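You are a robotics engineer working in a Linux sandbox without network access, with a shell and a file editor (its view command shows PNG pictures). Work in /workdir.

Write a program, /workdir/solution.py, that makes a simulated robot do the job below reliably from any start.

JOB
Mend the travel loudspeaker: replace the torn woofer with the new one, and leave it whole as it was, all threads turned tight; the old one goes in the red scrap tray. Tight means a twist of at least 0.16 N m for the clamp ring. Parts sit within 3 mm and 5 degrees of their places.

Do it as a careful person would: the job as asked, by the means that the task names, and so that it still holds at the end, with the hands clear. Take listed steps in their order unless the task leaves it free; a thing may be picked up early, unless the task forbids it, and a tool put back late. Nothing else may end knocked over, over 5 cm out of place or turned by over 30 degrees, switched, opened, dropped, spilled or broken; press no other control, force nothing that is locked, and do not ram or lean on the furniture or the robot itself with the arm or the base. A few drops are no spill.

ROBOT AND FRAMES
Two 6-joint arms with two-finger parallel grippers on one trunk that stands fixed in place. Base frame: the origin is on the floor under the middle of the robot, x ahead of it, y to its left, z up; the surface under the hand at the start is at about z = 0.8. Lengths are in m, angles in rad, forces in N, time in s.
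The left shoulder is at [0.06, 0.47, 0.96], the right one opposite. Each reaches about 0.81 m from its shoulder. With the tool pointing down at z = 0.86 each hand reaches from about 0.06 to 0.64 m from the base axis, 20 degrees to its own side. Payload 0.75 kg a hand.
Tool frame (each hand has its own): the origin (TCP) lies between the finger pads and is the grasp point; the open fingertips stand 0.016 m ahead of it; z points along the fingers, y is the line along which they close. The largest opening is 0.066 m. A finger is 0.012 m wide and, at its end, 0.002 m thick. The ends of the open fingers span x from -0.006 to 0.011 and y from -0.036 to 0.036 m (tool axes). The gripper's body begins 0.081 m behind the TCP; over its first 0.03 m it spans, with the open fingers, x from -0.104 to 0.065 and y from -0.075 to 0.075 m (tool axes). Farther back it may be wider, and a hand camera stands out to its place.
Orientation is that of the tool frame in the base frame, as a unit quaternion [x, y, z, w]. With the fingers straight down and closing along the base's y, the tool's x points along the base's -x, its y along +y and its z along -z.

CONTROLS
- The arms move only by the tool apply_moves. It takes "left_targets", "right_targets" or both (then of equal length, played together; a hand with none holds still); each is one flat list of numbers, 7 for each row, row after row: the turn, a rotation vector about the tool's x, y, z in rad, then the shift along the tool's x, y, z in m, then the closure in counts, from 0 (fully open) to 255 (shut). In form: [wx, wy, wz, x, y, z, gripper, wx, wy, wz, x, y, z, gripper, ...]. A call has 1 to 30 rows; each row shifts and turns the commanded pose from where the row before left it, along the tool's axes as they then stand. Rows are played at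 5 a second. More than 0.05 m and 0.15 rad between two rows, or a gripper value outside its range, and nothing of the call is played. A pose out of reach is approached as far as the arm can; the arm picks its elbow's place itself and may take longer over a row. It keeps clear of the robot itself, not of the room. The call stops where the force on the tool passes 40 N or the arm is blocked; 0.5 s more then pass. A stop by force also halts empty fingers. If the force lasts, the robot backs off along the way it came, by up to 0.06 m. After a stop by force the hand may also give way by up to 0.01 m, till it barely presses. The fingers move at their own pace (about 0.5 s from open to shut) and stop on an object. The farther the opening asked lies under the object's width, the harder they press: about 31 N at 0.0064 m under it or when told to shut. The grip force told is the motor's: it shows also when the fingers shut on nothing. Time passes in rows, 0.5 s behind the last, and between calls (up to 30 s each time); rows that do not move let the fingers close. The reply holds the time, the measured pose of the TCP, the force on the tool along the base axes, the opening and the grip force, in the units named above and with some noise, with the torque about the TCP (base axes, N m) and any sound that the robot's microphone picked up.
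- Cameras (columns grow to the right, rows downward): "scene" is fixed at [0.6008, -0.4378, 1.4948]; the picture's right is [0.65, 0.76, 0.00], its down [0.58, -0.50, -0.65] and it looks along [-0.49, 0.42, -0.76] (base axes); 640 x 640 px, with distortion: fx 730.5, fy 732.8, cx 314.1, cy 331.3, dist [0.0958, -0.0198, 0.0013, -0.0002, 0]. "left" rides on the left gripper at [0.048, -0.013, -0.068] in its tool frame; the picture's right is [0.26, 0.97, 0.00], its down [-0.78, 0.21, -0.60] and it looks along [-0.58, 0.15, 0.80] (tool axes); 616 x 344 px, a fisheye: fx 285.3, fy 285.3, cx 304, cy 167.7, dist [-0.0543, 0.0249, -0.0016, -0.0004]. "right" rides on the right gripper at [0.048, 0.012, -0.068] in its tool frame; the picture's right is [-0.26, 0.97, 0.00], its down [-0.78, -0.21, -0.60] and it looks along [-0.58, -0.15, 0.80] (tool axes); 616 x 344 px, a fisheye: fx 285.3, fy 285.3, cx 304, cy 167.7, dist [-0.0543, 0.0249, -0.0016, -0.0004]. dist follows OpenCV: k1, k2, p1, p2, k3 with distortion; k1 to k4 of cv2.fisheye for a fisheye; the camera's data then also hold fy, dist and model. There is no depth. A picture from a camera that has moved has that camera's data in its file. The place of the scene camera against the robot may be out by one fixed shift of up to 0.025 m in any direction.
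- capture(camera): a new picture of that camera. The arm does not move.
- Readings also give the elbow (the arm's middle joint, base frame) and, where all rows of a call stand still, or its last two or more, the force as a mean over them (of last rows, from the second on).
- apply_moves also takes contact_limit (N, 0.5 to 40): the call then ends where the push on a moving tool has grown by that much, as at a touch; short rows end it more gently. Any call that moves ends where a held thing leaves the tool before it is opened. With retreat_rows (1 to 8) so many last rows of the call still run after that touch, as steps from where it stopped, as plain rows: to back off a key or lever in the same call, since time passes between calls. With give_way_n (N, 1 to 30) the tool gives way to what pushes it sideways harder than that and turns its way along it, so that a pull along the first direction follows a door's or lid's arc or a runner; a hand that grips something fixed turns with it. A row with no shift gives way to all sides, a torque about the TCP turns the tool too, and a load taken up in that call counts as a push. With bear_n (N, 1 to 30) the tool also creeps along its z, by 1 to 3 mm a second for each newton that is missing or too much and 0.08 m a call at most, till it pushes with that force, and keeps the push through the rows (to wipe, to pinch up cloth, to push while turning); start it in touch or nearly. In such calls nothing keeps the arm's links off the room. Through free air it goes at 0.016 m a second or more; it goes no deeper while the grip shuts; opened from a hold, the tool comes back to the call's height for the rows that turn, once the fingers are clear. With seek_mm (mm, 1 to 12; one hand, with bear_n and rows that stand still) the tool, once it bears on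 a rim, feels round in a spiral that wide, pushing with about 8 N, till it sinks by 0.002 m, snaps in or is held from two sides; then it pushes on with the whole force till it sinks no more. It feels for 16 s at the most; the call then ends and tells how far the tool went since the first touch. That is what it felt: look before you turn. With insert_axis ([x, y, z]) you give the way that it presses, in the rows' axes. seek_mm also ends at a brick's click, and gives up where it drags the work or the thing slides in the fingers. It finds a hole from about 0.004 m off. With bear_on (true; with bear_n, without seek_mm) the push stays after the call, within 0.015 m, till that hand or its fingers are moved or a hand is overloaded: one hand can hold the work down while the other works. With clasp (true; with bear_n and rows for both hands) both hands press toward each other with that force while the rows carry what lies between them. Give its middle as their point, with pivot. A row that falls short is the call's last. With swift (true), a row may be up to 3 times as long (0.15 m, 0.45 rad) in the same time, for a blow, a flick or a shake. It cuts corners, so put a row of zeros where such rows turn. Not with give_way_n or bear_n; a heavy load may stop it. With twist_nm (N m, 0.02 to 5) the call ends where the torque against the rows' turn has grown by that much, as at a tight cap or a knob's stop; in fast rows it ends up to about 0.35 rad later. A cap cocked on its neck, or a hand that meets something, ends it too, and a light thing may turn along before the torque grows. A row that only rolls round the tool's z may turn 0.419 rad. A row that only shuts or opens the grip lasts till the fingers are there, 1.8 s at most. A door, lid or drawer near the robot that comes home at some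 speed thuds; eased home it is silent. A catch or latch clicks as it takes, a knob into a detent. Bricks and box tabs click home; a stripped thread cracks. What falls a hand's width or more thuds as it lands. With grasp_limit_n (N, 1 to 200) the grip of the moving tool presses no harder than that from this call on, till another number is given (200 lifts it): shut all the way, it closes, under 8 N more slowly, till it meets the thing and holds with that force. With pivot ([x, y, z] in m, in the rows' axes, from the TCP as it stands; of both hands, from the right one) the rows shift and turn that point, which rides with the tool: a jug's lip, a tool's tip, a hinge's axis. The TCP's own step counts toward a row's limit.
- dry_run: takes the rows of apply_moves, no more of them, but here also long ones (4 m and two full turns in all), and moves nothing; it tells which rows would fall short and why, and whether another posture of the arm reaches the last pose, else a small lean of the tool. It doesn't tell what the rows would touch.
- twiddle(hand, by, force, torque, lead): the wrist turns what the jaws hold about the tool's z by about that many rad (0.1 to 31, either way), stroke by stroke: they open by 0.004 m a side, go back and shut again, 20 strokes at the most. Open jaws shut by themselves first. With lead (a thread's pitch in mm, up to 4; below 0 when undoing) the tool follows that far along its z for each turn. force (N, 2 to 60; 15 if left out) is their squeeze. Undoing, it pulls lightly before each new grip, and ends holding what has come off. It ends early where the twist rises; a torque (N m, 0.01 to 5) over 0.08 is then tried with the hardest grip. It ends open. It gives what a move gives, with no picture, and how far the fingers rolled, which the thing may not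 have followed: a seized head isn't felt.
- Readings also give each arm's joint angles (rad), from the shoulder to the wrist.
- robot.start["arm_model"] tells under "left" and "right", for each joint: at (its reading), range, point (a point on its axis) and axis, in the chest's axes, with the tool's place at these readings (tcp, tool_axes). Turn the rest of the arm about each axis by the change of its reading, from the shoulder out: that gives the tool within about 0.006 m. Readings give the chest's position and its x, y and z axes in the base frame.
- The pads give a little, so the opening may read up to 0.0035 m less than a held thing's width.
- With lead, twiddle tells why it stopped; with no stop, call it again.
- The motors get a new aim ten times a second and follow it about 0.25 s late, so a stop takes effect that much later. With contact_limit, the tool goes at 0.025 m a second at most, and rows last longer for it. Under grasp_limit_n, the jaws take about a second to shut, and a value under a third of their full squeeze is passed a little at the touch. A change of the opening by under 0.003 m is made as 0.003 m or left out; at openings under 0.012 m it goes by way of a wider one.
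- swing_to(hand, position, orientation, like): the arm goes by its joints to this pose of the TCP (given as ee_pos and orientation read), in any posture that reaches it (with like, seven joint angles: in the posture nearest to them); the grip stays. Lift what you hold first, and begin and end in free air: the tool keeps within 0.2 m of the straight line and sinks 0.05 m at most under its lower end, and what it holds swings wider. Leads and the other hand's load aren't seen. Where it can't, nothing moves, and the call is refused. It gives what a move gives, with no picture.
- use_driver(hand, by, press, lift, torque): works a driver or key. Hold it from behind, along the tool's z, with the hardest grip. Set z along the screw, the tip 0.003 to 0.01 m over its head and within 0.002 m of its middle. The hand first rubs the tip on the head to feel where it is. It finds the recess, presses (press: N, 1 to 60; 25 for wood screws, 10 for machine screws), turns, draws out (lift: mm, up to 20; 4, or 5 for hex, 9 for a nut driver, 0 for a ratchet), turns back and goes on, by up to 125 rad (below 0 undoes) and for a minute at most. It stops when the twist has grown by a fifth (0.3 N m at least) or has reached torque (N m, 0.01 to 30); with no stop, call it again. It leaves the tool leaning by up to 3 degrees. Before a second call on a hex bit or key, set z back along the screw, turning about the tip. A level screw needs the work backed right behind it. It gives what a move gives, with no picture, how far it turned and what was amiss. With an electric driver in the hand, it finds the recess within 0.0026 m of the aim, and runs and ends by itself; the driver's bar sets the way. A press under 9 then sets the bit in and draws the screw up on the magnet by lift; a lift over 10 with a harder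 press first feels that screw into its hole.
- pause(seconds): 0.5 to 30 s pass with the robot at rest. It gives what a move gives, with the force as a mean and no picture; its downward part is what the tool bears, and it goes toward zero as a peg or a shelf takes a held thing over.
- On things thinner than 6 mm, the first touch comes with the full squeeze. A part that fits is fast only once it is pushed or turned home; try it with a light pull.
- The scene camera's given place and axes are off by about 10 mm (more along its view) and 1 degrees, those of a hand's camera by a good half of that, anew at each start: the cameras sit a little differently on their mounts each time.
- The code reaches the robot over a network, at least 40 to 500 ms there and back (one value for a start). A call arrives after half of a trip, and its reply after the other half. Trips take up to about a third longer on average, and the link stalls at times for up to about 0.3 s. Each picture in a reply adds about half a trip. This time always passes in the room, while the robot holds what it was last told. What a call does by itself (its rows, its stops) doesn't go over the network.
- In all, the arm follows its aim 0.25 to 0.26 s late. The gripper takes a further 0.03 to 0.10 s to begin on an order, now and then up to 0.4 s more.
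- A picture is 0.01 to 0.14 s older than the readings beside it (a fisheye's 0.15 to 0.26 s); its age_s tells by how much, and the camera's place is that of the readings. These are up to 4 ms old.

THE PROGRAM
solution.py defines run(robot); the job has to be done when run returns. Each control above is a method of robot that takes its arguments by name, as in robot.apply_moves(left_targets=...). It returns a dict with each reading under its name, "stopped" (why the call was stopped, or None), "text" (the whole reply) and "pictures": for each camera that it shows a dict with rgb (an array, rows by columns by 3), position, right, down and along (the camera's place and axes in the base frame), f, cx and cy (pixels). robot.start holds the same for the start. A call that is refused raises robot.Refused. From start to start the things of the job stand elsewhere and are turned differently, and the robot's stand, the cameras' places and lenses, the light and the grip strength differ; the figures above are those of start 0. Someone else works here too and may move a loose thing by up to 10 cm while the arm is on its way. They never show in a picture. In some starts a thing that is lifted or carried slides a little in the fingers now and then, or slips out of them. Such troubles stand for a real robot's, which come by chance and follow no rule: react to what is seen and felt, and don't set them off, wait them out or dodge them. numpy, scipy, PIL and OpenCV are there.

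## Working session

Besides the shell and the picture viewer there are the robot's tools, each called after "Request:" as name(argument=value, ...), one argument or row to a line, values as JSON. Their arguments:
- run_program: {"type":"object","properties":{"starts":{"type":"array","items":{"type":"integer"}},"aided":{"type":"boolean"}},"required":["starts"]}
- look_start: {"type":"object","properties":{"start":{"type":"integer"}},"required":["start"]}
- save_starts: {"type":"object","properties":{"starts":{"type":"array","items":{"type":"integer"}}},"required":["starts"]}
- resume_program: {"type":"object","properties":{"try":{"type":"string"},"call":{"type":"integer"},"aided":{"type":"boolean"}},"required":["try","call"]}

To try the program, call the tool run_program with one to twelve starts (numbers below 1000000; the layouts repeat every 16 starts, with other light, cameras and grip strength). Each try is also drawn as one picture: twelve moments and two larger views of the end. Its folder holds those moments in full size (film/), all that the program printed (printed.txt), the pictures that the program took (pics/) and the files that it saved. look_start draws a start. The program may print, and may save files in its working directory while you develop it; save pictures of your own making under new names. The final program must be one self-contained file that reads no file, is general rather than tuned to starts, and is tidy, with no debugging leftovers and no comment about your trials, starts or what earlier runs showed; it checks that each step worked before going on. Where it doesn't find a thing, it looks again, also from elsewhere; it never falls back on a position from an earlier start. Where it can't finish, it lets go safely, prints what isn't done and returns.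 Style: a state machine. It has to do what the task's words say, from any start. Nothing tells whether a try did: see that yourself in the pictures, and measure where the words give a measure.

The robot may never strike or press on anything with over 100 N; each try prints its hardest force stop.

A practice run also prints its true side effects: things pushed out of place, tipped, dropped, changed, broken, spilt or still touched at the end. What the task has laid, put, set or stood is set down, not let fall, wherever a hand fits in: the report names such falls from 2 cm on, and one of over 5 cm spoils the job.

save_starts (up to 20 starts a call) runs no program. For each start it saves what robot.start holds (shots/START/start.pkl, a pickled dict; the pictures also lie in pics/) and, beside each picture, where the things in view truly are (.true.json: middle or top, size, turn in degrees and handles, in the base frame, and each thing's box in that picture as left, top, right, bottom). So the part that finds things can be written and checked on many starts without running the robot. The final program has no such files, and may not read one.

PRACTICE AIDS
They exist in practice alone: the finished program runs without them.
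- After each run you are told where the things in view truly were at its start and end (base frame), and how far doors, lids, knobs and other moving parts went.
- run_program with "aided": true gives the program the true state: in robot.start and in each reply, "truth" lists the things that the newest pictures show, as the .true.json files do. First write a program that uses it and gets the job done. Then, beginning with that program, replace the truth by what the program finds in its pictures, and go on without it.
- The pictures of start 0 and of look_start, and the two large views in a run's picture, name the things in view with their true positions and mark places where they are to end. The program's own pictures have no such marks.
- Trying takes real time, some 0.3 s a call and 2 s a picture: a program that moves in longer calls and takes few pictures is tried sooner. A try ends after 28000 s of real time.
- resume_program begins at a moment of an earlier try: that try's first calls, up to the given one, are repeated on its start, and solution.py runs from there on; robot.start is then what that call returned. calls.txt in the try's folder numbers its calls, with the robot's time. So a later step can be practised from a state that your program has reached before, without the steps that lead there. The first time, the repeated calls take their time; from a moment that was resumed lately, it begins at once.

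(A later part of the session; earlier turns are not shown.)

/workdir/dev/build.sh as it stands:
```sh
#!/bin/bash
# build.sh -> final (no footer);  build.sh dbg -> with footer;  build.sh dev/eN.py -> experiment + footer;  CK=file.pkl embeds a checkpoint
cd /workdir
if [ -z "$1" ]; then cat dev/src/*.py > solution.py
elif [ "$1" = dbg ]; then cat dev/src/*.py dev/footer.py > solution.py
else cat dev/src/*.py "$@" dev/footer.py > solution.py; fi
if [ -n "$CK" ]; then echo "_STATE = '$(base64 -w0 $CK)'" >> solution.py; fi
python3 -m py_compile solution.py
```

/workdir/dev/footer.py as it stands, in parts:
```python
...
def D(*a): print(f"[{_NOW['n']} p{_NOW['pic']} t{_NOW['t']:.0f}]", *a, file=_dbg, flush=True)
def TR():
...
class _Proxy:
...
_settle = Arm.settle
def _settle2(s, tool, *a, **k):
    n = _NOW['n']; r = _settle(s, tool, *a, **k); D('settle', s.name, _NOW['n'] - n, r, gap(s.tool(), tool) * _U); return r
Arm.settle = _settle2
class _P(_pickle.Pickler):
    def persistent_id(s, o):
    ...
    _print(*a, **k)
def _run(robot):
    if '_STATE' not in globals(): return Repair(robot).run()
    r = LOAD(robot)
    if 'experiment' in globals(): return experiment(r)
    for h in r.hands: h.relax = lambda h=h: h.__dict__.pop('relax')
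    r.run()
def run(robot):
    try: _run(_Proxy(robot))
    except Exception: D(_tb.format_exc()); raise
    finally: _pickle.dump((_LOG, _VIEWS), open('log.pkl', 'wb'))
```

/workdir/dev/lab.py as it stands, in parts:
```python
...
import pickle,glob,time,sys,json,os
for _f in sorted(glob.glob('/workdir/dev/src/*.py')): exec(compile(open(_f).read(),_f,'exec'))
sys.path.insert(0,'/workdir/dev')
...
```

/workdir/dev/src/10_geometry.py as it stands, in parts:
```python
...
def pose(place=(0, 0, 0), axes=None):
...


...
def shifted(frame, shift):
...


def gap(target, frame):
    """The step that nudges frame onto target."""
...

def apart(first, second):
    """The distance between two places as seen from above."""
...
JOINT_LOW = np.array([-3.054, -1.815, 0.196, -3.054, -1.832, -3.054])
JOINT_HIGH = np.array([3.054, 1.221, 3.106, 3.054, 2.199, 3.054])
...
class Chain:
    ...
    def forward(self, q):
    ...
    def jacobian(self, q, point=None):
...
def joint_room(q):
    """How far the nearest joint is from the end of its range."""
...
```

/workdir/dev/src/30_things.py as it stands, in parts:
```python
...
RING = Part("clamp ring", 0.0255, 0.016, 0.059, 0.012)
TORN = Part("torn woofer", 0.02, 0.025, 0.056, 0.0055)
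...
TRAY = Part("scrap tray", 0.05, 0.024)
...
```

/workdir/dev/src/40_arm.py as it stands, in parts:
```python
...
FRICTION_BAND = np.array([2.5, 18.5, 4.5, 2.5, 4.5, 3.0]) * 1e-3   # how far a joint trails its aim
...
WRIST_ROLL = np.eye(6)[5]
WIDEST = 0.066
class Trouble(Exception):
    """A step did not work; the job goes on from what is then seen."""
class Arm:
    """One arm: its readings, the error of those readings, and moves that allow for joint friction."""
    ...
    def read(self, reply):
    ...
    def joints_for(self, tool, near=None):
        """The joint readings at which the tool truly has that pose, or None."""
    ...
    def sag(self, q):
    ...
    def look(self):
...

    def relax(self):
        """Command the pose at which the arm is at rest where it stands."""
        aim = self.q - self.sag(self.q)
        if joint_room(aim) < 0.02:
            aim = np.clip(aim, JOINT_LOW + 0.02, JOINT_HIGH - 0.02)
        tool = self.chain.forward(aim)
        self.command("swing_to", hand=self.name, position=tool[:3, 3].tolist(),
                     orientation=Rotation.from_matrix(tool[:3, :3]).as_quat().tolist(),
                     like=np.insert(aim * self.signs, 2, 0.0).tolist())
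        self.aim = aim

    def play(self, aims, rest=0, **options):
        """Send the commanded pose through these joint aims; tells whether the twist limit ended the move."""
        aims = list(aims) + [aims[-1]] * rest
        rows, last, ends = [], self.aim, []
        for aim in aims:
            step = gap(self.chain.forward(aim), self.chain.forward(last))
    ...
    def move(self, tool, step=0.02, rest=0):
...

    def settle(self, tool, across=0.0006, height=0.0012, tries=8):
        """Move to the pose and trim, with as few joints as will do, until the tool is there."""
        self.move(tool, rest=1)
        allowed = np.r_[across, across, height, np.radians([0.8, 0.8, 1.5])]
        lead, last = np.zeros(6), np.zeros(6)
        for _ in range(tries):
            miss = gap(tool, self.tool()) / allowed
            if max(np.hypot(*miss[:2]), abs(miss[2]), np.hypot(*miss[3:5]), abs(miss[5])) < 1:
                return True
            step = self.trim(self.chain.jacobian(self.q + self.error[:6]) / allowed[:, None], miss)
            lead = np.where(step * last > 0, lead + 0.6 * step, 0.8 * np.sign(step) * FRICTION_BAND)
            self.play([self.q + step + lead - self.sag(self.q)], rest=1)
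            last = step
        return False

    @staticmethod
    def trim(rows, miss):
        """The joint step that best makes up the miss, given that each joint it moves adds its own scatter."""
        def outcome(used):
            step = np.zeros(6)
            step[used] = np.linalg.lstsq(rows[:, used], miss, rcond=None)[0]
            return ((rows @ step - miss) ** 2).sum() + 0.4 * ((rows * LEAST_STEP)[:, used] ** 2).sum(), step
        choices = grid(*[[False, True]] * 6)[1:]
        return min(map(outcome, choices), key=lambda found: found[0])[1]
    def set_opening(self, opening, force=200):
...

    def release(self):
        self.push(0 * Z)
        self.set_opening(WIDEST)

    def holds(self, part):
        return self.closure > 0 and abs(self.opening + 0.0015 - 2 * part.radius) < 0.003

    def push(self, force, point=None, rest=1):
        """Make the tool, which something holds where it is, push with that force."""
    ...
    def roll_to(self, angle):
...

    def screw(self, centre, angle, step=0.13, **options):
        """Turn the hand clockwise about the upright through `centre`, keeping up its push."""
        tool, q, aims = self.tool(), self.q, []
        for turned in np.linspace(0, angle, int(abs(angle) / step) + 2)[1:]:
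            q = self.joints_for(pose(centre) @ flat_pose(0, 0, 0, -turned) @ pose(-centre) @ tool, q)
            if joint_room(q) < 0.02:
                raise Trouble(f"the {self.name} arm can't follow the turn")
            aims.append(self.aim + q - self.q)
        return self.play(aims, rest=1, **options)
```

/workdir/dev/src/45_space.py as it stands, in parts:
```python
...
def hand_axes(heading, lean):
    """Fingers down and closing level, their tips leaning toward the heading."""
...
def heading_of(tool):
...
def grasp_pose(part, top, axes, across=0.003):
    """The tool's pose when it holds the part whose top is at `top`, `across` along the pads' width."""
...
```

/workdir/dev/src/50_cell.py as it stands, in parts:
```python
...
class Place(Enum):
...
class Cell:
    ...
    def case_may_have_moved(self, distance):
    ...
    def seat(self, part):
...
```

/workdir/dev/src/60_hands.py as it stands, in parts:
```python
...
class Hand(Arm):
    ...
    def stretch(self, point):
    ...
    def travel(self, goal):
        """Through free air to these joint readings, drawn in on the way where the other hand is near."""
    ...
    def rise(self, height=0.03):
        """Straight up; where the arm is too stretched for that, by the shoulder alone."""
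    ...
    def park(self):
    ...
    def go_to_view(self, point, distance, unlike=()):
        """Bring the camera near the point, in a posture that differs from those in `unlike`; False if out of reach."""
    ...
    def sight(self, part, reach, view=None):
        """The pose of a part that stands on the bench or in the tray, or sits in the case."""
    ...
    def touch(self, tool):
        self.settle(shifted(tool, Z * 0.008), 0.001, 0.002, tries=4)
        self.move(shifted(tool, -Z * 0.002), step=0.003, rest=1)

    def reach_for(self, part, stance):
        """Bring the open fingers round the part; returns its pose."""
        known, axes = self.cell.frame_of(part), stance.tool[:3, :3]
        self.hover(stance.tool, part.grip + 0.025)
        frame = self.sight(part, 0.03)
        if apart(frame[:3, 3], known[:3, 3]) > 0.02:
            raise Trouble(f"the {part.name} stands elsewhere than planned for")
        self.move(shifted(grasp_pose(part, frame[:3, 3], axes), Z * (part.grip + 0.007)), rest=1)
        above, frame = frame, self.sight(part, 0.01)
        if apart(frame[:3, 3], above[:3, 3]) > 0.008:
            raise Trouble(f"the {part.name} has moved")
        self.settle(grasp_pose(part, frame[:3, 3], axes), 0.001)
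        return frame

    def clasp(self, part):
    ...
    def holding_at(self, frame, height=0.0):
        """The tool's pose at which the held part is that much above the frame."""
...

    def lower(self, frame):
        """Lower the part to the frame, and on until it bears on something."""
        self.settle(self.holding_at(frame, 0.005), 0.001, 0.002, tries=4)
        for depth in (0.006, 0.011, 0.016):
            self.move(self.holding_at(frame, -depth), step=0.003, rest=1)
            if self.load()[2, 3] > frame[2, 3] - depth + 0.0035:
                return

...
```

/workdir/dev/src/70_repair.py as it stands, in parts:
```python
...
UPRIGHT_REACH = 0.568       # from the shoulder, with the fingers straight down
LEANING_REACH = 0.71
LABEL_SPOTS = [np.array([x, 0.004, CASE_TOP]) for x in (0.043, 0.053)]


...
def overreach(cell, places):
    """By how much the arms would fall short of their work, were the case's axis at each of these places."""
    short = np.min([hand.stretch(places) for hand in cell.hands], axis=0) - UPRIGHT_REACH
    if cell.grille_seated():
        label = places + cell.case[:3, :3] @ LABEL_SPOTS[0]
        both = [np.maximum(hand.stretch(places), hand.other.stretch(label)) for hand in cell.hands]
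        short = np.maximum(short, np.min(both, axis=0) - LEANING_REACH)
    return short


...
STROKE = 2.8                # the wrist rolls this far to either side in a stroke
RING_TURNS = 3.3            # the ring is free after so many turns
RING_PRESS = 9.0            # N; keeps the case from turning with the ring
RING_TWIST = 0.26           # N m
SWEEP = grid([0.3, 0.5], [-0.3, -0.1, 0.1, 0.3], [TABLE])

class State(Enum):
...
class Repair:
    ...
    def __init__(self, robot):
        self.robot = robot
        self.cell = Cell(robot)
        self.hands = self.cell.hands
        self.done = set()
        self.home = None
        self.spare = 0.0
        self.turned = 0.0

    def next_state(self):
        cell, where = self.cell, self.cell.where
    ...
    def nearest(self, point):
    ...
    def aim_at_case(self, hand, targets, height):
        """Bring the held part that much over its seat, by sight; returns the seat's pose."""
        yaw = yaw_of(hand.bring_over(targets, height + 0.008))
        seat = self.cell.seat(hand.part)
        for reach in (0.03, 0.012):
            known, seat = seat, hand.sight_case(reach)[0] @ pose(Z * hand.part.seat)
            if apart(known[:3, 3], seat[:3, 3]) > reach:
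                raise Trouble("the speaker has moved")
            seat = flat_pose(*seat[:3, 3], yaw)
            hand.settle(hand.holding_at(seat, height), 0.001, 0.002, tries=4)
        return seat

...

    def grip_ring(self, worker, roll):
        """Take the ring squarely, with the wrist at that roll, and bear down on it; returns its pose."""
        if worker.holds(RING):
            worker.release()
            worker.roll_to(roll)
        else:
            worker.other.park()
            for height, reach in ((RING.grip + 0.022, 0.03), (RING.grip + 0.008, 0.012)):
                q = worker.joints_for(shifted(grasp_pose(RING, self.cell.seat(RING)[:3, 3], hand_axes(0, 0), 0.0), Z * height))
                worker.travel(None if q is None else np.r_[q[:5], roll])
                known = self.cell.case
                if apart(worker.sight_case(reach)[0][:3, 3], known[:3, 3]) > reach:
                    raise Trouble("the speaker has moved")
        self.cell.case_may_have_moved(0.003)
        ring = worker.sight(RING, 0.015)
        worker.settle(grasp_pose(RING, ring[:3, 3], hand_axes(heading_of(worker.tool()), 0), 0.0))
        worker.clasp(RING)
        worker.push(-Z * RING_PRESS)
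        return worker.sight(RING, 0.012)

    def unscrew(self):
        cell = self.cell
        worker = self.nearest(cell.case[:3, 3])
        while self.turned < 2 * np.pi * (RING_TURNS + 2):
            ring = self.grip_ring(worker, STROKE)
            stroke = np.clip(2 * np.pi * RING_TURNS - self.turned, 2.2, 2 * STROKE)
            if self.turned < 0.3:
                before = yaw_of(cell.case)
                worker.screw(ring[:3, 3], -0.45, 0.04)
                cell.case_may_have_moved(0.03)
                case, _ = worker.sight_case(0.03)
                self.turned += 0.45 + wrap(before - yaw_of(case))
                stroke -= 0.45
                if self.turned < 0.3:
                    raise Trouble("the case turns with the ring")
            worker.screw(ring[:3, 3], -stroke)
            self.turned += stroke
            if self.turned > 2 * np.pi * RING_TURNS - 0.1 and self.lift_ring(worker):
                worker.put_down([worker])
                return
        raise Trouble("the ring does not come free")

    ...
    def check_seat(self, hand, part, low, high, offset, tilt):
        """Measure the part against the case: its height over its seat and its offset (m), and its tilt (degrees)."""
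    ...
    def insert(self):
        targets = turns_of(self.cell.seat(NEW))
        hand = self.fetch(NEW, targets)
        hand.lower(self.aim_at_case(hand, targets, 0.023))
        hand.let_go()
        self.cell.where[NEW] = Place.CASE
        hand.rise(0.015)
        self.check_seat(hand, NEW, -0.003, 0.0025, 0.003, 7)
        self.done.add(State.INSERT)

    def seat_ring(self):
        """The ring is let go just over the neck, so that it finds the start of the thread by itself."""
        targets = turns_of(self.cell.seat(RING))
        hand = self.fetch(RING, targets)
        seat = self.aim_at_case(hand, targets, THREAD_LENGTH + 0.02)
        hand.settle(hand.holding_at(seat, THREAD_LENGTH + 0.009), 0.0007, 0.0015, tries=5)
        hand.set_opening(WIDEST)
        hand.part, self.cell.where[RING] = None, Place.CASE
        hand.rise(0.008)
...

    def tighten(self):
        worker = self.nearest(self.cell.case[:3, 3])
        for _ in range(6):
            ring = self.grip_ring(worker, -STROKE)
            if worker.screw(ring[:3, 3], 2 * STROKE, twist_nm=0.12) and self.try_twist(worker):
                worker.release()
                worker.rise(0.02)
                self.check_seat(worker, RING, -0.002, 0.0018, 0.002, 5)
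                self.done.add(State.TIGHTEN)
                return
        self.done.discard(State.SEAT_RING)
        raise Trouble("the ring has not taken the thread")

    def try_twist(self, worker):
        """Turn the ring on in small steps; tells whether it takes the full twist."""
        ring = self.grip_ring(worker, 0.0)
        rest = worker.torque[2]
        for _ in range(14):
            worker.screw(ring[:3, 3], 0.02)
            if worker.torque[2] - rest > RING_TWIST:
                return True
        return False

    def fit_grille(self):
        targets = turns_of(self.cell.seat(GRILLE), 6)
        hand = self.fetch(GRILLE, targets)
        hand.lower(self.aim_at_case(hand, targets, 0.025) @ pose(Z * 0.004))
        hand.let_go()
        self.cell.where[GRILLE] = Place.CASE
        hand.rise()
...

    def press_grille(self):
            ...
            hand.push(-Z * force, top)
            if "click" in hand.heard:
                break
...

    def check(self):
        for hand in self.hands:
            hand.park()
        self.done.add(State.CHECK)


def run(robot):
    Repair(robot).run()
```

```bash
cd /workdir; python3 - <<'E'
import re
def sub(f, a, b, n=1):
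    s=open(f).read(); assert s.count(a)>=1, (f,a); open(f,'w').write(s.replace(a,b) if n==0 else s.replace(a,b,n))
f='dev/src/40_arm.py'
sub(f,'''    def relax(self):
        """Command the pose at which the arm is at rest where it stands."""
        aim = self.q - self.sag(self.q)
        if joint_room(aim) < 0.02:
            aim = np.clip(aim, JOINT_LOW + 0.02, JOINT_HIGH - 0.02)
        tool = self.chain.forward(aim)
''','''    def anchor(self, aim):
        """Command these joint aims outright; rows are relative, and their small errors add up."""
        aim = np.clip(aim, JOINT_LOW + 0.02, JOINT_HIGH - 0.02)
        tool = self.chain.forward(aim)
''')
sub(f,'''        self.aim = aim

    def play(''','''        self.aim = aim

    def relax(self):
        """Command the pose at which the arm is at rest where it stands."""
        self.anchor(self.q - self.sag(self.q))

    def play(''')
s=open(f).read()
a=s.index('    def settle('); b=s.index('    @staticmethod')
s=s[:a]+'''    def settle(self, tool, across=0.001, height=0.0015):
        """Move to the pose and trim, with as few joints as will do, until the tool is there."""
        self.anchor(self.aim)
        self.move(tool, step=0.004, rest=1)
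        allowed = np.r_[across, across, height, np.radians([0.9, 0.9, 2.0])]
        lead, last = np.zeros(6), np.zeros(6)
        for slack in np.r_[np.ones(6), np.linspace(1, 2.5, 10)]:
            miss = gap(tool, self.tool()) / allowed
            if max(np.hypot(*miss[:2]), abs(miss[2]), np.hypot(*miss[3:5]), abs(miss[5])) < slack:
                return
            step = self.trim(self.chain.jacobian(self.q + self.error[:6]) / allowed[:, None], miss)
            lead = np.where(step * last > 0, lead + 0.6 * step, 0.8 * np.sign(step) * FRICTION_BAND)
            self.play([self.q + step + lead - self.sag(self.q)], rest=1)
            last = step
        raise Trouble(f"the {self.name} hand doesn't get to its place")

'''+s[b:]
s=s.replace('''    def release(self):
        self.push(0 * Z)
        self.set_opening(WIDEST)
''','''    def release(self):
        """Open by degrees and with a light downward push, so that nothing drops or is jolted."""
        self.push(-Z * 3)
        self.set_opening(min(self.opening + 0.004, WIDEST))
        self.set_opening(WIDEST)
''')
open(f,'w').write(s)
f='dev/src/60_hands.py'
sub(f,'self.settle(shifted(tool, Z * 0.008), 0.001, 0.002, tries=4)','self.settle(shifted(tool, Z * 0.008), 0.0015, 0.003)')
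sub(f,'self.settle(grasp_pose(part, frame[:3, 3], axes), 0.001)','self.settle(grasp_pose(part, frame[:3, 3], axes))')
sub(f,'self.settle(self.holding_at(frame, 0.005), 0.001, 0.002, tries=4)','self.settle(self.holding_at(frame, 0.006), across, 0.003)')
sub(f,'def lower(self, frame):','def lower(self, frame, across=0.003):')
f='dev/src/70_repair.py'
sub(f,'hand.settle(hand.holding_at(seat, height), 0.001, 0.002, tries=4)','hand.settle(hand.holding_at(seat, height), 0.0012, 0.002)')
sub(f,'0.0007, 0.0015, tries=5)','0.0006, 0.0015)')
sub(f,'hand.lower(self.aim_at_case(hand, targets, 0.023))','hand.lower(self.aim_at_case(hand, targets, 0.023), 0.0007)')
sub(f,'hand.lower(self.aim_at_case(hand, targets, 0.025) @ pose(Z * 0.004))','hand.lower(self.aim_at_case(hand, targets, 0.025) @ pose(Z * 0.004), 0.0008)')
sub(f,'if "click" in hand.heard:','if "snap" in hand.heard:')
s=open(f).read()
a=s.index('    def grip_ring('); b=s.index('    def unscrew(')
s=s[:a]+'''    def grip_ring(self, worker, roll):
        """Take the ring squarely from above, with the wrist at that roll, and bear down on it; returns its pose."""
        cell = self.cell
        if worker.holds(RING):
            worker.release()
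            worker.rise(RING.grip + 0.01)
            worker.roll_to(roll)
            cell.case_may_have_moved(0.003)
        else:
            worker.other.park()
            self.over_ring(worker, roll, 0.025)
        for _ in range(3):
            ring = worker.sight(RING, 0.03)
            grasp = grasp_pose(RING, ring[:3, 3], hand_axes(heading_of(worker.tool()), 0), 0.0)
            if apart(grasp[:3, 3], worker.tool()[:3, 3]) < 0.008:
                worker.move(shifted(grasp, Z * (RING.grip + 0.006)), rest=1)
                worker.settle(grasp)
                worker.clasp(RING)
                worker.push(-Z * RING_PRESS)
                return worker.sight(RING, 0.012)
            if overreach(cell, cell.case[:3, 3]) > 0.008:
                break
            self.over_ring(worker, roll, 0.015)
        raise Trouble("the speaker has moved")

    def over_ring(self, worker, roll, height):
        top = self.cell.seat(RING)[:3, 3] + Z * (RING.grip + height)
        q = worker.joints_for(grasp_pose(RING, top, hand_axes(0, 0), 0.0))
        worker.travel(None if q is None else np.r_[q[:5], roll])

'''+s[b:]
s=s.replace('''    short = np.min([hand.stretch(places) for hand in cell.hands], axis=0) - UPRIGHT_REACH
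''','''    short = np.min([hand.stretch(places) for hand in cell.hands], axis=0) - UPRIGHT_REACH
    short = np.maximum(short, NEAREST_WORK - places[..., 0])
''').replace('LEANING_REACH = 0.71\n','LEANING_REACH = 0.71\nNEAREST_WORK = 0.25         # clear of the robot\'s trunk and of the bench\'s edge\n')
open(f,'w').write(s)
sub('dev/footer.py',"n = _NOW['n']; r = _settle(s, tool, *a, **k); D('settle', s.name, _NOW['n'] - n, r, gap(s.tool(), tool) * _U); return r","n = _NOW['n']\n    try: _settle(s, tool, *a, **k)\n    finally: D('settle', s.name, _NOW['n'] - n, gap(s.tool(), tool) * _U)")
E
cat > dev/e36.py <<'E'
def rel():
    T = _NOW['truth']; return T['travel loudspeaker']['yaw'], (T['clamp ring']['yaw'] - T['travel loudspeaker']['yaw']) % 360
def experiment(r):
    c = r.cell; P = c.left
    for _ in range(6):
        ring = r.grip_ring(P, -STROKE); D('RES stroke', rel())
        if P.screw(ring[:3, 3], 2 * STROKE, twist_nm=0.12): break
    P.look(); D('RES stop', rel(), P.torque[2], P.q[5])
    for sign, n in ((-1, 16), (1, 20), (-1, 18), (1, 22)):
        ring = r.grip_ring(P, 0.0); D('RES regrip', rel(), P.torque[2])
        for i in range(n):
            P.screw(ring[:3, 3], sign * 0.05); P.look(); D('RES', sign, rel(), 'Tz', P.torque[2], 'q5', round(np.degrees(P.q[5]), 1), 'F', P.force, P.heard[-20:])
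E
CK=runs/031_start12/ck_0220_TIGHTEN.pkl dev/build.sh dev/e36.py
```

```text
(no output)
```

Request:
resume_program(
  try="031_start12",
  call=220,
  aided=true,
)

```text
start 12: the program ran to its end; ended at 634 s after 270 calls; force stops 0; side effects: ts ring is still touched; picture: runs/042_start12/film.png
truly, at the start (base frame, m): travel loudspeaker middle [0.349, -0.016, 0.824], turned -83.0 degrees; new woofer middle [0.248, 0.019, 0.812], turned 157.0 degrees; clamp ring middle [0.345, 0.015, 0.851], turned -83.0 degrees; round grille middle [0.345, 0.015, 0.852], turned -83.0 degrees; torn woofer middle [0.345, 0.015, 0.843], turned -83.0 degrees; red scrap tray top [0.34, 0.14, 0.804], turned -87.0 degrees; scrap tray middle [0.34, 0.14, 0.812], turned -87.0 degrees; index card middle [0.59, 0.165, 0.801], turned 0.0 degrees; rubber stamp middle [0.695, 0.135, 0.833], turned -90.0 degrees; fault note middle [0.66, 0.02, 0.802], turned -82.0 degrees; bottom cover middle [0.651, -0.1, 0.802], turned -88.0 degrees; ink pad middle [0.75, 0.195, 0.805], turned -90.0 degrees
truly, at the end (base frame, m): travel loudspeaker middle [0.342, -0.016, 0.824], turned -92.0 degrees; new woofer middle [0.343, 0.015, 0.843], turned 153.0 degrees; clamp ring middle [0.343, 0.015, 0.851], turned -14.0 degrees; round grille middle [0.452, 0.12, 0.81], turned 1.0 degrees; torn woofer middle [0.339, 0.137, 0.816], turned -88.0 degrees; red scrap tray top [0.342, 0.138, 0.804], turned -87.0 degrees; scrap tray middle [0.342, 0.138, 0.812], turned -87.0 degrees; index card middle [0.59, 0.165, 0.801], turned 0.0 degrees; fault note middle [0.66, 0.02, 0.802], turned -82.0 degrees; bottom cover middle [0.651, -0.1, 0.802], turned -88.0 degrees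; screw tray middle [0.6, -0.405, 0.804], turned -90.0 degrees; right-channel speaker middle [0.702, -0.392, 0.805], turned -90.0 degrees; laptop middle [0.663, -0.7, 0.813], turned -90.0 degrees
```

```bash
cd /workdir; grep -E "RES|>>|settle" runs/042*/dbg.txt | cut -d']' -f2- | cut -c1-110
```

```text
 settle left 5 [ 0.3 -0.1 -0.1 -0.2 -0.4 -0. ]
 RES stroke (-83.0, 82.0)
 settle left 3 [ 0.5 -0.9  1.1 -0.2 -0.3 -0. ]
 RES stroke (-83.0, 122.0)
 settle left 3 [-0.1 -0.1 -0.4  0.   0.1 -0.1]
 RES stroke (-83.0, 162.0)
 settle left 3 [ 0.1  0.7 -0.  -0.3  0.3 -0.1]
 RES stroke (-83.0, 201.0)
   >> apply_moves ['stopped in row 16 (left hand): the torque grew by the amount asked; the commanded pose is 
 RES stop (-82.0, 90.0) -0.01 -0.8797359649672231
 settle left 3 [-0.4  0.3 -1.3 -0.1 -0.1 -0.2]
 RES regrip (-82.0, 91.0) -0.03
 RES -1 (-82.0, 93.0) Tz -0.09 q5 -2.7 F [ 1.9 -1.5 12.7] pop
 RES -1 (-82.0, 96.0) Tz -0.05 q5 -5.7 F [ 0.7 -1.  10.4] pop
 RES -1 (-82.0, 99.0) Tz -0.09 q5 -8.6 F [ 1.6 -0.7 11.7] pop
 RES -1 (-82.0, 102.0) Tz -0.05 q5 -11.6 F [-2.5  3.6  8. ] pop
 RES -1 (-82.0, 105.0) Tz -0.05 q5 -14.4 F [-2.8  3.8  6.9] pop
 RES -1 (-82.0, 107.0) Tz -0.08 q5 -16.8 F [ 1.5 -1.6 11.9] pop
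 RES -1 (-82.0, 111.0) Tz -0.09 q5 -20.3 F [-1.8  1.   9.9] pop
 RES -1 (-82.0, 113.0) Tz 0.0 q5 -22.9 F [-1.4  1.9  9. ] pop
 RES -1 (-82.0, 116.0) Tz -0.07 q5 -25.6 F [-2.3  2.1  8.2] pop
 RES -1 (-82.0, 119.0) Tz -0.04 q5 -28.5 F [-2.2  1.4  8.7] pop
 RES -1 (-82.0, 122.0) Tz -0.02 q5 -31.4 F [ 1.  -1.3 10.1] pop
 RES -1 (-82.0, 125.0) Tz 0.0 q5 -34.3 F [ 2.  -1.7 12.2] pop
 RES -1 (-82.0, 127.0) Tz -0.04 q5 -37.0 F [-1.6  2.5  8.2] pop
 RES -1 (-82.0, 131.0) Tz -0.07 q5 -40.4 F [-1.   2.1  8.4] pop
 RES -1 (-82.0, 134.0) Tz -0.05 q5 -43.2 F [ 1.3 -1.5 10.2] pop
 RES -1 (-82.0, 136.0) Tz -0.09 q5 -45.9 F [ 0.9 -1.7 10.8] pop
 settle left 3 [ 0.1 -0.4  0.9 -0.1 -0.2 -0.1]
 RES regrip (-82.0, 137.0) 0.03
 RES 1 (-82.0, 135.0) Tz 0.05 q5 2.3 F [-1.2  2.4  8.7] pop
 RES 1 (-82.0, 132.0) Tz 0.04 q5 5.2 F [-3.3  2.7  9.2] pop
 RES 1 (-82.0, 130.0) Tz 0.03 q5 7.6 F [ 0.9 -2.2 12.9] pop
 RES 1 (-82.0, 127.0) Tz 0.03 q5 10.6 F [-1.2  2.6  9.8] pop
 RES 1 (-82.0, 124.0) Tz 0.03 q5 13.7 F [-1.1  2.   9.3] pop
 RES 1 (-82.0, 121.0) Tz 0.08 q5 16.8 F [-1.8  3.   8.9] pop
 RES 1 (-82.0, 118.0) Tz 0.04 q5 19.2 F [-2.3  4.9  7.4] pop
 RES 1 (-82.0, 115.0) Tz 0.04 q5 22.4 F [-0.5  1.3  9.4] pop
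 RES 1 (-82.0, 112.0) Tz 0.06 q5 25.3 F [-2.   5.4  8.6] pop
 RES 1 (-82.0, 109.0) Tz 0.06 q5 28.1 F [-1.   2.1  9.8] pop
 RES 1 (-82.0, 107.0) Tz 0.11 q5 30.7 F [ 1.6 -1.8 16. ] pop
 RES 1 (-82.0, 104.0) Tz 0.12 q5 33.5 F [-0.9  1.  10.4] pop
 RES 1 (-82.0, 101.0) Tz 0.13 q5 36.1 F [0.7 0.  9.6] pop
 RES 1 (-82.0, 98.0) Tz 0.06 q5 39.4 F [ 2.8 -3.3 13.5] pop
 RES 1 (-82.0, 95.0) Tz 0.04 q5 42.3 F [ 0.1 -0.8 10.6] pop
 RES 1 (-82.0, 93.0) Tz 0.22 q5 44.6 F [ 0.4 -0.7 10.1] pop
 RES 1 (-82.0, 91.0) Tz 0.28 q5 47.1 F [ 0.  -1.  11.2] pop
 RES 1 (-82.0, 88.0) Tz 0.34 q5 50.0 F [ 0.1 -1.1 10.6] pop
 RES 1 (-82.0, 85.0) Tz 0.29 q5 52.9 F [-0.3 -0.9 10.8] pop
 RES 1 (-82.0, 81.0) Tz 0.03 q5 56.7 F [-1.4  2.3  8.9] pop
 settle left 3 [-0.   0.6  0.7 -0.  -0.1  0.1]
 RES regrip (-82.0, 81.0) 0.06
 RES -1 (-82.0, 83.0) Tz -0.05 q5 -2.3 F [-0.9  3.1  6.3] pop
 RES -1 (-82.0, 85.0) Tz -0.2 q5 -4.8 F [0.2 0.3 9.6] pop
 RES -1 (-82.0, 85.0) Tz -0.19 q5 -7.8 F [0.1 2.7 7.3] pop
 RES -1 (-81.0, 86.0) Tz -0.35 q5 -9.9 F [-0.4  0.1  8.6] pop
 RES -1 (-81.0, 89.0) Tz -0.31 q5 -12.8 F [0.6 0.8 8.1] pop
 RES -1 (-81.0, 93.0) Tz -0.27 q5 -16.8 F [-0.8  1.9  7.9] pop
 RES -1 (-81.0, 96.0) Tz -0.08 q5 -19.5 F [-0.7  1.9  8.4] pop
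 RES -1 (-81.0, 99.0) Tz -0.06 q5 -22.6 F [0.3 0.6 8.9] pop
 RES -1 (-81.0, 102.0) Tz -0.06 q5 -25.4 F [-1.   0.4  8.6] pop
 RES -1 (-81.0, 104.0) Tz -0.13 q5 -27.7 F [-0.6 -0.3 11.1] pop
 RES -1 (-81.0, 107.0) Tz -0.08 q5 -31.0 F [-3.6  4.7  8.5] pop
 RES -1 (-81.0, 110.0) Tz -0.09 q5 -33.9 F [ 0.3  0.6 13.7] pop
 RES -1 (-81.0, 113.0) Tz -0.03 q5 -36.6 F [ 0.2  1.2 11.4] pop
 RES -1 (-81.0, 116.0) Tz -0.08 q5 -39.6 F [-1.1  2.1 11.3] pop
 RES -1 (-81.0, 118.0) Tz -0.03 q5 -42.4 F [-0.6  2.3  8.6] pop
 RES -1 (-81.0, 121.0) Tz -0.04 q5 -44.9 F [ 1.1 -2.  12.4] pop
 RES -1 (-81.0, 124.0) Tz -0.06 q5 -48.2 F [-2.3  4.   8.6] pop
 RES -1 (-81.0, 127.0) Tz -0.04 q5 -51.0 F [-1.2  0.  10.5] pop
 settle left 2 [ 0.4 -0.7  1.3 -0.3 -0.2 -0.1]
 RES regrip (-81.0, 126.0) -0.02
 RES 1 (-81.0, 124.0) Tz 0.03 q5 1.9 F [ 0.9 -0.8 11.3] pop
 RES 1 (-81.0, 121.0) Tz 0.05 q5 5.0 F [ 0.8 -0.6 12.1] pop
 RES 1 (-81.0, 118.0) Tz 0.03 q5 7.9 F [-1.3  2.6  9.5] pop
 RES 1 (-81.0, 115.0) Tz 0.01 q5 10.5 F [-1.6  2.6  9.4] pop
 RES 1 (-81.0, 112.0) Tz 0.05 q5 13.5 F [ 2.7 -3.6 14. ] pop
 RES 1 (-81.0, 109.0) Tz 0.07 q5 16.7 F [-0.3 -0.3 11. ] pop
 RES 1 (-81.0, 107.0) Tz 0.07 q5 19.0 F [ 1.9 -3.6 14.1] pop
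 RES 1 (-81.0, 104.0) Tz 0.12 q5 21.8 F [-0.2  0.1 11.1] pop
 RES 1 (-81.0, 101.0) Tz 0.14 q5 24.6 F [-1.8  3.6  9.6] pop
 RES 1 (-81.0, 98.0) Tz 0.05 q5 27.9 F [ 0.4  0.7 12.2] pop
 RES 1 (-81.0, 95.0) Tz 0.06 q5 30.5 F [ 1.  -1.1 11.6] pop
 RES 1 (-81.0, 93.0) Tz 0.24 q5 33.1 F [ 1.7 -1.7 12. ] pop
 RES 1 (-81.0, 90.0) Tz 0.29 q5 35.5 F [ 1.7 -3.3 11.1] pop
 RES 1 (-81.0, 87.0) Tz 0.33 q5 38.6 F [ 2.4 -3.5 11.7] pop
 RES 1 (-81.0, 84.0) Tz 0.31 q5 41.5 F [-0.2 -0.3  8.3] pop
 RES 1 (-81.0, 81.0) Tz 0.31 q5 44.4 F [-1.9  1.  10.5] pop
 RES 1 (-81.0, 78.0) Tz 0.13 q5 48.0 F [-0.3  0.3  8.9] pop
 RES 1 (-83.0, 79.0) Tz 0.48 q5 49.4 F [-1.2  0.4 11.2] pop
 RES 1 (-85.0, 78.0) Tz 0.46 q5 52.3 F [ 1.6 -2.4 13.6] pop
 RES 1 (-87.0, 78.0) Tz 0.6 q5 54.9 F [-0.6 -2.  12.3] pop
 RES 1 (-90.0, 78.0) Tz 0.48 q5 58.2 F [-2.   3.6  7.8] pop
 RES 1 (-92.0, 78.0) Tz 0.46 q5 61.1 F [-1.   1.9 11.3] pop
```

```bash
cd /workdir; cat > dev/ed.py <<'E'
def sub(f, a, b):
    f='/workdir/dev/src/'+f if '/' not in f else f
    s=open(f).read(); assert s.count(a)==1, (f,s.count(a),a); open(f,'w').write(s.replace(a,b))
def between(f, a, b, new):
    """replace from marker a up to (not including) marker b"""
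    f='/workdir/dev/src/'+f if '/' not in f else f
    s=open(f).read(); assert s.count(a)==1,(f,s.count(a),a); i=s.index(a); j=len(s) if b is None else s.index(b,i+1); open(f,'w').write(s[:i]+new+s[j:])
ARM,HANDS,REPAIR,CELL,THINGS,VISION,SPACE='40_arm.py','60_hands.py','70_repair.py','50_cell.py','30_things.py','20_vision.py','45_space.py'
E
python3 - <<'E'
exec(open('/workdir/dev/ed.py').read())
between(REPAIR,'    def tighten(','    def fit_grille(','''    def tighten(self):
        worker = self.nearest(self.cell.case[:3, 3])
        friction = worker.roll_friction()
        for _ in range(7):
            ring = self.grip_ring(worker, -STROKE)
            if worker.screw(ring[:3, 3], 2 * STROKE, twist_nm=0.12) and self.try_twist(worker, friction):
                worker.release()
                worker.rise(0.02)
                self.check_seat(worker, RING, -0.002, 0.0018, 0.002, 5)
                self.done.add(State.TIGHTEN)
                return
        self.done.discard(State.SEAT_RING)
        raise Trouble("the ring has not taken the thread")

    def try_twist(self, worker, friction):
        """Turn the ring on in small steps; tells whether it takes the full twist at several of them."""
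        ring, firm = self.grip_ring(worker, 0.0), 0
        for _ in range(16):
            worker.screw(ring[:3, 3], 0.045)
            firm += worker.torque[2] - friction > RING_TWIST
            if firm == 4:
                return True
        self.press_harder()
        return False

    def press_harder(self):
        self.ring_press = min(self.ring_press + 3, 18)

''')
sub(REPAIR,'worker.push(-Z * RING_PRESS)','worker.push(-Z * self.ring_press)')
sub(REPAIR,'RING_PRESS = 9.0            # N; keeps the case from turning with the ring\nRING_TWIST = 0.26           # N m\n','RING_TWIST = 0.21           # N m, beyond the friction of the wrist\n')
sub(REPAIR,'        self.turned = 0.0\n','        self.turned = 0.0\n        self.ring_press = 10.0      # N; keeps the case from turning with the ring\n')
sub(REPAIR,'''                if self.turned < 0.3:
                    raise''','''                if self.turned < 0.3:
                    self.press_harder()
                    raise''')
sub(ARM,'''    def screw(self''','''    def roll_friction(self):
        """The twist that the wrist reads when it rolls clockwise in free air."""
        readings = []
        for _ in range(5):
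            self.play([self.aim + WRIST_ROLL * 0.03], rest=1)
            readings.append(self.torque @ -self.tool()[:3, 2])
        return max(*readings, 0.0)

    def screw(self''')
between(REPAIR,'    def check(self)','def run(robot)','''    def check(self):
        """A last look at the tray, since others work here too; then the hands go clear."""
        cell = self.cell
        hand = self.nearest(cell.frames[TRAY][:3, 3])
        if hand.go_to_view(cell.frames[TRAY][:3, 3], 0.2):
            view = hand.look()
            hand.sight(TRAY, 0.03, view)
            hand.sight(TORN, 0.03, view)
        for hand in self.hands:
            hand.park()
        if cell.where[TORN] is Place.TRAY:
            self.done.add(State.CHECK)


''')
s=open('/workdir/dev/footer.py').read()
s=s.replace("def _run(robot):","""_push = Arm.push
def _push2(s, force, *a, **k):
    h = s.heard; _push(s, force, *a, **k)
    if abs(force[2]) > 10.5 or force[2] > 0: D('push', s.name, force[2], 'F', s.force, 'z', round(s.tool()[2, 3] * 1e3, 1))
Arm.push = _push2
_screw = Arm.screw
def _screw2(s, c, angle, *a, **k):
    r = _screw(s, c, angle, *a, **k); D('screw', round(angle, 2), 'Tz', s.torque[2], 'F', s.force[2], 'z', round(s.tool()[2, 3] * 1e3, 1), 'w', s.opening); return r
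Arm.screw = _screw2
_fric = Arm.roll_friction
def _fric2(s):
    r = _fric(s); D('friction', r); return r
Arm.roll_friction = _fric2
def _run(robot):""")
s=s.replace("    try: _run(_Proxy(robot))\n","    try: _run(_Proxy(robot)); D('===== END', TR())\n")
open('/workdir/dev/footer.py','w').write(s)
E
dev/build.sh dbg; cat dev/show.sh
```

```text
#!/bin/bash
# show.sh run [from] : compact dbg.txt
sed 's/  */ /g; s/\[ /[/g; s/ \]/]/g' /workdir/runs/$1*/dbg.txt | cut -c1-${W:-210} | tail -n +${2:-1}
```

Request:
run_program(
  starts=[1,2,3,5],
  aided=true,
)

```text
start 1: the program ran to its end; ended at 330 s after 227 calls; force stops 0; side effects: none; picture: runs/043_start1/film.png
truly, at the start (base frame, m): travel loudspeaker middle [0.316, -0.037, 0.824], turned -57.0 degrees; new woofer middle [0.266, -0.24, 0.812], turned 141.0 degrees; clamp ring middle [0.299, -0.011, 0.851], turned -57.0 degrees; round grille middle [0.299, -0.011, 0.852], turned -57.0 degrees; torn woofer middle [0.299, -0.011, 0.843], turned -57.0 degrees; red scrap tray top [0.29, 0.14, 0.804], turned -87.0 degrees; scrap tray middle [0.29, 0.14, 0.812], turned -87.0 degrees; screw tray middle [0.55, -0.405, 0.804], turned -90.0 degrees; bottom cover middle [0.601, -0.1, 0.802], turned -88.0 degrees; index card middle [0.54, 0.165, 0.801], turned 0.0 degrees; right-channel speaker middle [0.652, -0.392, 0.805], turned -90.0 degrees; fault note middle [0.61, 0.02, 0.802], turned -82.0 degrees
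truly, at the end (base frame, m): travel loudspeaker middle [0.319, -0.038, 0.824], turned -58.0 degrees; new woofer middle [0.266, -0.24, 0.812], turned 141.0 degrees; clamp ring middle [0.302, -0.012, 0.851], turned -57.0 degrees; round grille middle [0.241, 0.042, 0.81], turned 90.0 degrees; torn woofer middle [0.303, -0.012, 0.843], turned -57.0 degrees; red scrap tray top [0.29, 0.14, 0.804], turned -87.0 degrees; scrap tray middle [0.29, 0.14, 0.812], turned -87.0 degrees; index card middle [0.54, 0.165, 0.801], turned 0.0 degrees; bottom cover middle [0.601, -0.1, 0.802], turned -88.0 degrees; rubber stamp middle [0.645, 0.135, 0.833], turned -90.0 degrees
truly, parts that move: laptop lid turns from 0 (shut) to 125 (open) degrees: -0 at the start, -0 to -0 on the way, -0 at the end
unscrew the clamp ring: the loudspeaker is not where it was
unscrew the clamp ring: the loudspeaker is not where it was
unscrew the clamp ring: the loudspeaker is not where it was
unscrew the clamp ring: the loudspeaker is not where it was
unscrew the clamp ring: the loudspeaker is not where it was
unscrew the clamp ring: the loudspeaker is not where it was
unscrew the clamp ring: the loudspeaker is not where it was
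unscrew the clamp ring: the loudspeaker is not where it was
unscrew the clamp ring: the loudspeaker is not where it was
Not finished: could not find a thing.

start 2: the program ran to its end; ended at 712 s after 460 calls; force stops 0; side effects: none; picture: runs/043_start2/film.png
truly, at the start (base frame, m): travel loudspeaker middle [0.403, -0.09, 0.824], turned -89.0 degrees; new woofer middle [0.324, -0.034, 0.812], turned -145.0 degrees; clamp ring middle [0.403, -0.059, 0.851], turned -89.0 degrees; round grille middle [0.403, -0.059, 0.852], turned -89.0 degrees; torn woofer middle [0.403, -0.059, 0.843], turned -89.0 degrees; red scrap tray top [0.32, 0.127, 0.804], turned 135.0 degrees; scrap tray middle [0.32, 0.127, 0.812], turned 135.0 degrees; index card middle [0.59, 0.215, 0.801], turned 0.0 degrees; screw tray middle [0.6, -0.355, 0.804], turned -90.0 degrees; fault note middle [0.66, 0.07, 0.802], turned -82.0 degrees; battery link middle [0.624, -0.389, 0.804], turned -82.0 degrees; rubber stamp middle [0.695, 0.185, 0.833], turned -90.0 degrees; bottom cover middle [0.651, -0.05, 0.802], turned -88.0 degrees
truly, at the end (base frame, m): travel loudspeaker middle [0.39, -0.088, 0.824], turned -86.0 degrees; new woofer middle [0.388, -0.057, 0.843], turned -149.0 degrees; clamp ring middle [0.285, -0.055, 0.808], turned 116.0 degrees; round grille middle [0.284, 0.021, 0.81], turned 0.0 degrees; torn woofer middle [0.323, 0.125, 0.816], turned 167.0 degrees; red scrap tray top [0.32, 0.127, 0.804], turned 135.0 degrees; scrap tray middle [0.32, 0.127, 0.812], turned 135.0 degrees; bottom cover middle [0.651, -0.05, 0.802], turned -88.0 degrees; fault note middle [0.66, 0.07, 0.802], turned -82.0 degrees; index card middle [0.59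, 0.215, 0.801], turned 0.0 degrees; rubber stamp middle [0.695, 0.185, 0.833], turned -90.0 degrees
truly, parts that move: laptop lid turns from 0 (shut) to 125 (open) degrees: -0 at the start, -0 to -0 on the way, -0 at the end; glue drying box power key slides from 0 (shut) to 2 (open) mm: -0 at the start, -0 to -0 on the way, -0 at the end
put the torn woofer in the scrap tray: the torn woofer is not where it was
turn the clamp ring tight: the loudspeaker is not where it was
turn the clamp ring tight: the loudspeaker is not where it was
turn the clamp ring tight: the loudspeaker is not where it was
turn the clamp ring tight: the fingers have not closed on the clamp ring
turn the clamp ring tight: the fingers have not closed on the clamp ring
turn the clamp ring tight: the fingers have not closed on the clamp ring
turn the clamp ring tight: the fingers have not closed on the clamp ring
turn the clamp ring tight: the fingers have not closed on the clamp ring
turn the clamp ring tight: the fingers have not closed on the clamp ring
turn the clamp ring tight: the fingers have not closed on the clamp ring
Not finished: could not turn the clamp ring tight.

start 3: the program ran to its end; ended at 140 s after 103 calls; force stops 0; side effects: none; picture: runs/043_start3/film.png
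truly, at the start (base frame, m): travel loudspeaker middle [0.392, 0.09, 0.824], turned -43.0 degrees; new woofer middle [0.422, -0.028, 0.812], turned -83.0 degrees; clamp ring middle [0.369, 0.111, 0.851], turned -43.0 degrees; round grille middle [0.369, 0.111, 0.852], turned -43.0 degrees; torn woofer middle [0.369, 0.111, 0.843], turned -43.0 degrees; red scrap tray top [0.34, 0.24, 0.804], turned -87.0 degrees; scrap tray middle [0.34, 0.24, 0.812], turned -87.0 degrees; index card middle [0.59, 0.265, 0.801], turned 0.0 degrees; bottom cover middle [0.651, 0.0, 0.802], turned -88.0 degrees; rubber stamp middle [0.695, 0.235, 0.833], turned -90.0 degrees; fault note middle [0.66, 0.12, 0.802], turned -82.0 degrees; ink pad middle [0.75, 0.295, 0.805], turned -90.0 degrees; screw tray middle [0.6, -0.305, 0.804], turned -90.0 degrees
truly, at the end (base frame, m): travel loudspeaker middle [0.392, 0.09, 0.824], turned -44.0 degrees; new woofer middle [0.422, -0.028, 0.812], turned -83.0 degrees; clamp ring middle [0.369, 0.111, 0.851], turned -44.0 degrees; round grille middle [0.369, 0.111, 0.852], turned -44.0 degrees; torn woofer middle [0.37, 0.111, 0.843], turned -44.0 degrees; red scrap tray top [0.34, 0.24, 0.804], turned -87.0 degrees; scrap tray middle [0.34, 0.24, 0.812], turned -87.0 degrees; bottom cover middle [0.651, 0.0, 0.802], turned -88.0 degrees; fault note middle [0.66, 0.12, 0.802], turned -82.0 degrees; index card middle [0.59, 0.265, 0.801], turned 0.0 degrees; rubber stamp middle [0.695, 0.235, 0.833], turned -90.0 degrees
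truly, parts that move: laptop lid turns from 0 (shut) to 125 (open) degrees: -0 at the start, -0 to -0 on the way, -0 at the end
pull the grille off: the grille has not come off
pull the grille off: the hands are in each other's way
pull the grille off: the hands are in each other's way
pull the grille off: the hands are in each other's way
pull the grille off: the hands are in each other's way
pull the grille off: the hands are in each other's way
pull the grille off: the hands are in each other's way
pull the grille off: the hands are in each other's way
pull the grille off: the hands are in each other's way
pull the grille off: the hands are in each other's way
Not finished: could not pull the grille off.

start 5: the program ran to its end; ended at 809 s after 387 calls; force stops 0; side effects: none; picture: runs/043_start5/film.png
truly, at the start (base frame, m): travel loudspeaker middle [0.327, -0.013, 0.824], turned -65.0 degrees; new woofer middle [0.236, -0.193, 0.812], turned -7.0 degrees; clamp ring middle [0.314, 0.015, 0.851], turned -65.0 degrees; round grille middle [0.314, 0.015, 0.852], turned -65.0 degrees; torn woofer middle [0.314, 0.015, 0.843], turned -65.0 degrees; red scrap tray top [0.29, 0.19, 0.804], turned -87.0 degrees; scrap tray middle [0.29, 0.19, 0.812], turned -87.0 degrees; index card middle [0.54, 0.215, 0.801], turned 0.0 degrees; rubber stamp middle [0.645, 0.185, 0.833], turned -90.0 degrees; fault note middle [0.61, 0.07, 0.802], turned -82.0 degrees; ink pad middle [0.7, 0.245, 0.805], turned -90.0 degrees; bottom cover middle [0.601, -0.05, 0.802], turned -88.0 degrees
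truly, at the end (base frame, m): travel loudspeaker middle [0.344, -0.016, 0.824], turned -101.0 degrees; new woofer middle [0.578, 0.066, 0.818], turned -85.0 degrees; clamp ring middle [0.247, -0.026, 0.808], turned 106.0 degrees; round grille middle [0.402, 0.067, 0.81], turned 0.0 degrees; torn woofer middle [0.291, 0.188, 0.816], turned -57.0 degrees; red scrap tray top [0.29, 0.19, 0.804], turned -87.0 degrees; index card middle [0.54, 0.215, 0.801], turned 0.0 degrees; rubber stamp middle [0.645, 0.185, 0.833], turned -90.0 degrees; ink pad middle [0.7, 0.245, 0.805], turned -90.0 degrees; scrap tray middle [0.29, 0.19, 0.812], turned -87.0 degrees; screw tray middle [0.55, -0.355, 0.804], turned -90.0 degrees; battery link middle [0.574, -0.389, 0.804], turned -82.0 degrees; fault note middle [0.61, 0.07, 0.802], turned -82.0 degrees; board screw middle [0.564, -0.328, 0.805], turned -50.0 degrees; board screw middle [0.564, -0.309, 0.805], turned -90.0 degrees; board screw middle [0.58, -0.332, 0.805], turned 30.0 degrees
truly, parts that move: laptop lid turns from 0 (shut) to 125 (open) degrees: -0 at the start, -0 to -0 on the way, -0 at the end; glue drying box power key slides from 0 (shut) to 2 (open) mm: -0 at the start, -0 to -0 on the way, -0 at the end; glue drying box lid turns from 0 (shut) to 100 (open) degrees: -0 at the start, -0 to -0 on the way, -0 at the end
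unscrew the clamp ring: the loudspeaker is not where it was
put the new woofer in: the right arm was stopped: stopped in row 2 (right hand): the held thing left the tool; the commanded pose is now the measured one
put the new woofer in: the new woofer is not where it was
find a thing: the new woofer is nowhere to be seen
find a thing: the new woofer is nowhere to be seen
find a thing: the new woofer is nowhere to be seen
find a thing: the new woofer is nowhere to be seen
find a thing: the new woofer is nowhere to be seen
find a thing: the new woofer is nowhere to be seen
Not finished: could not find a thing.
```

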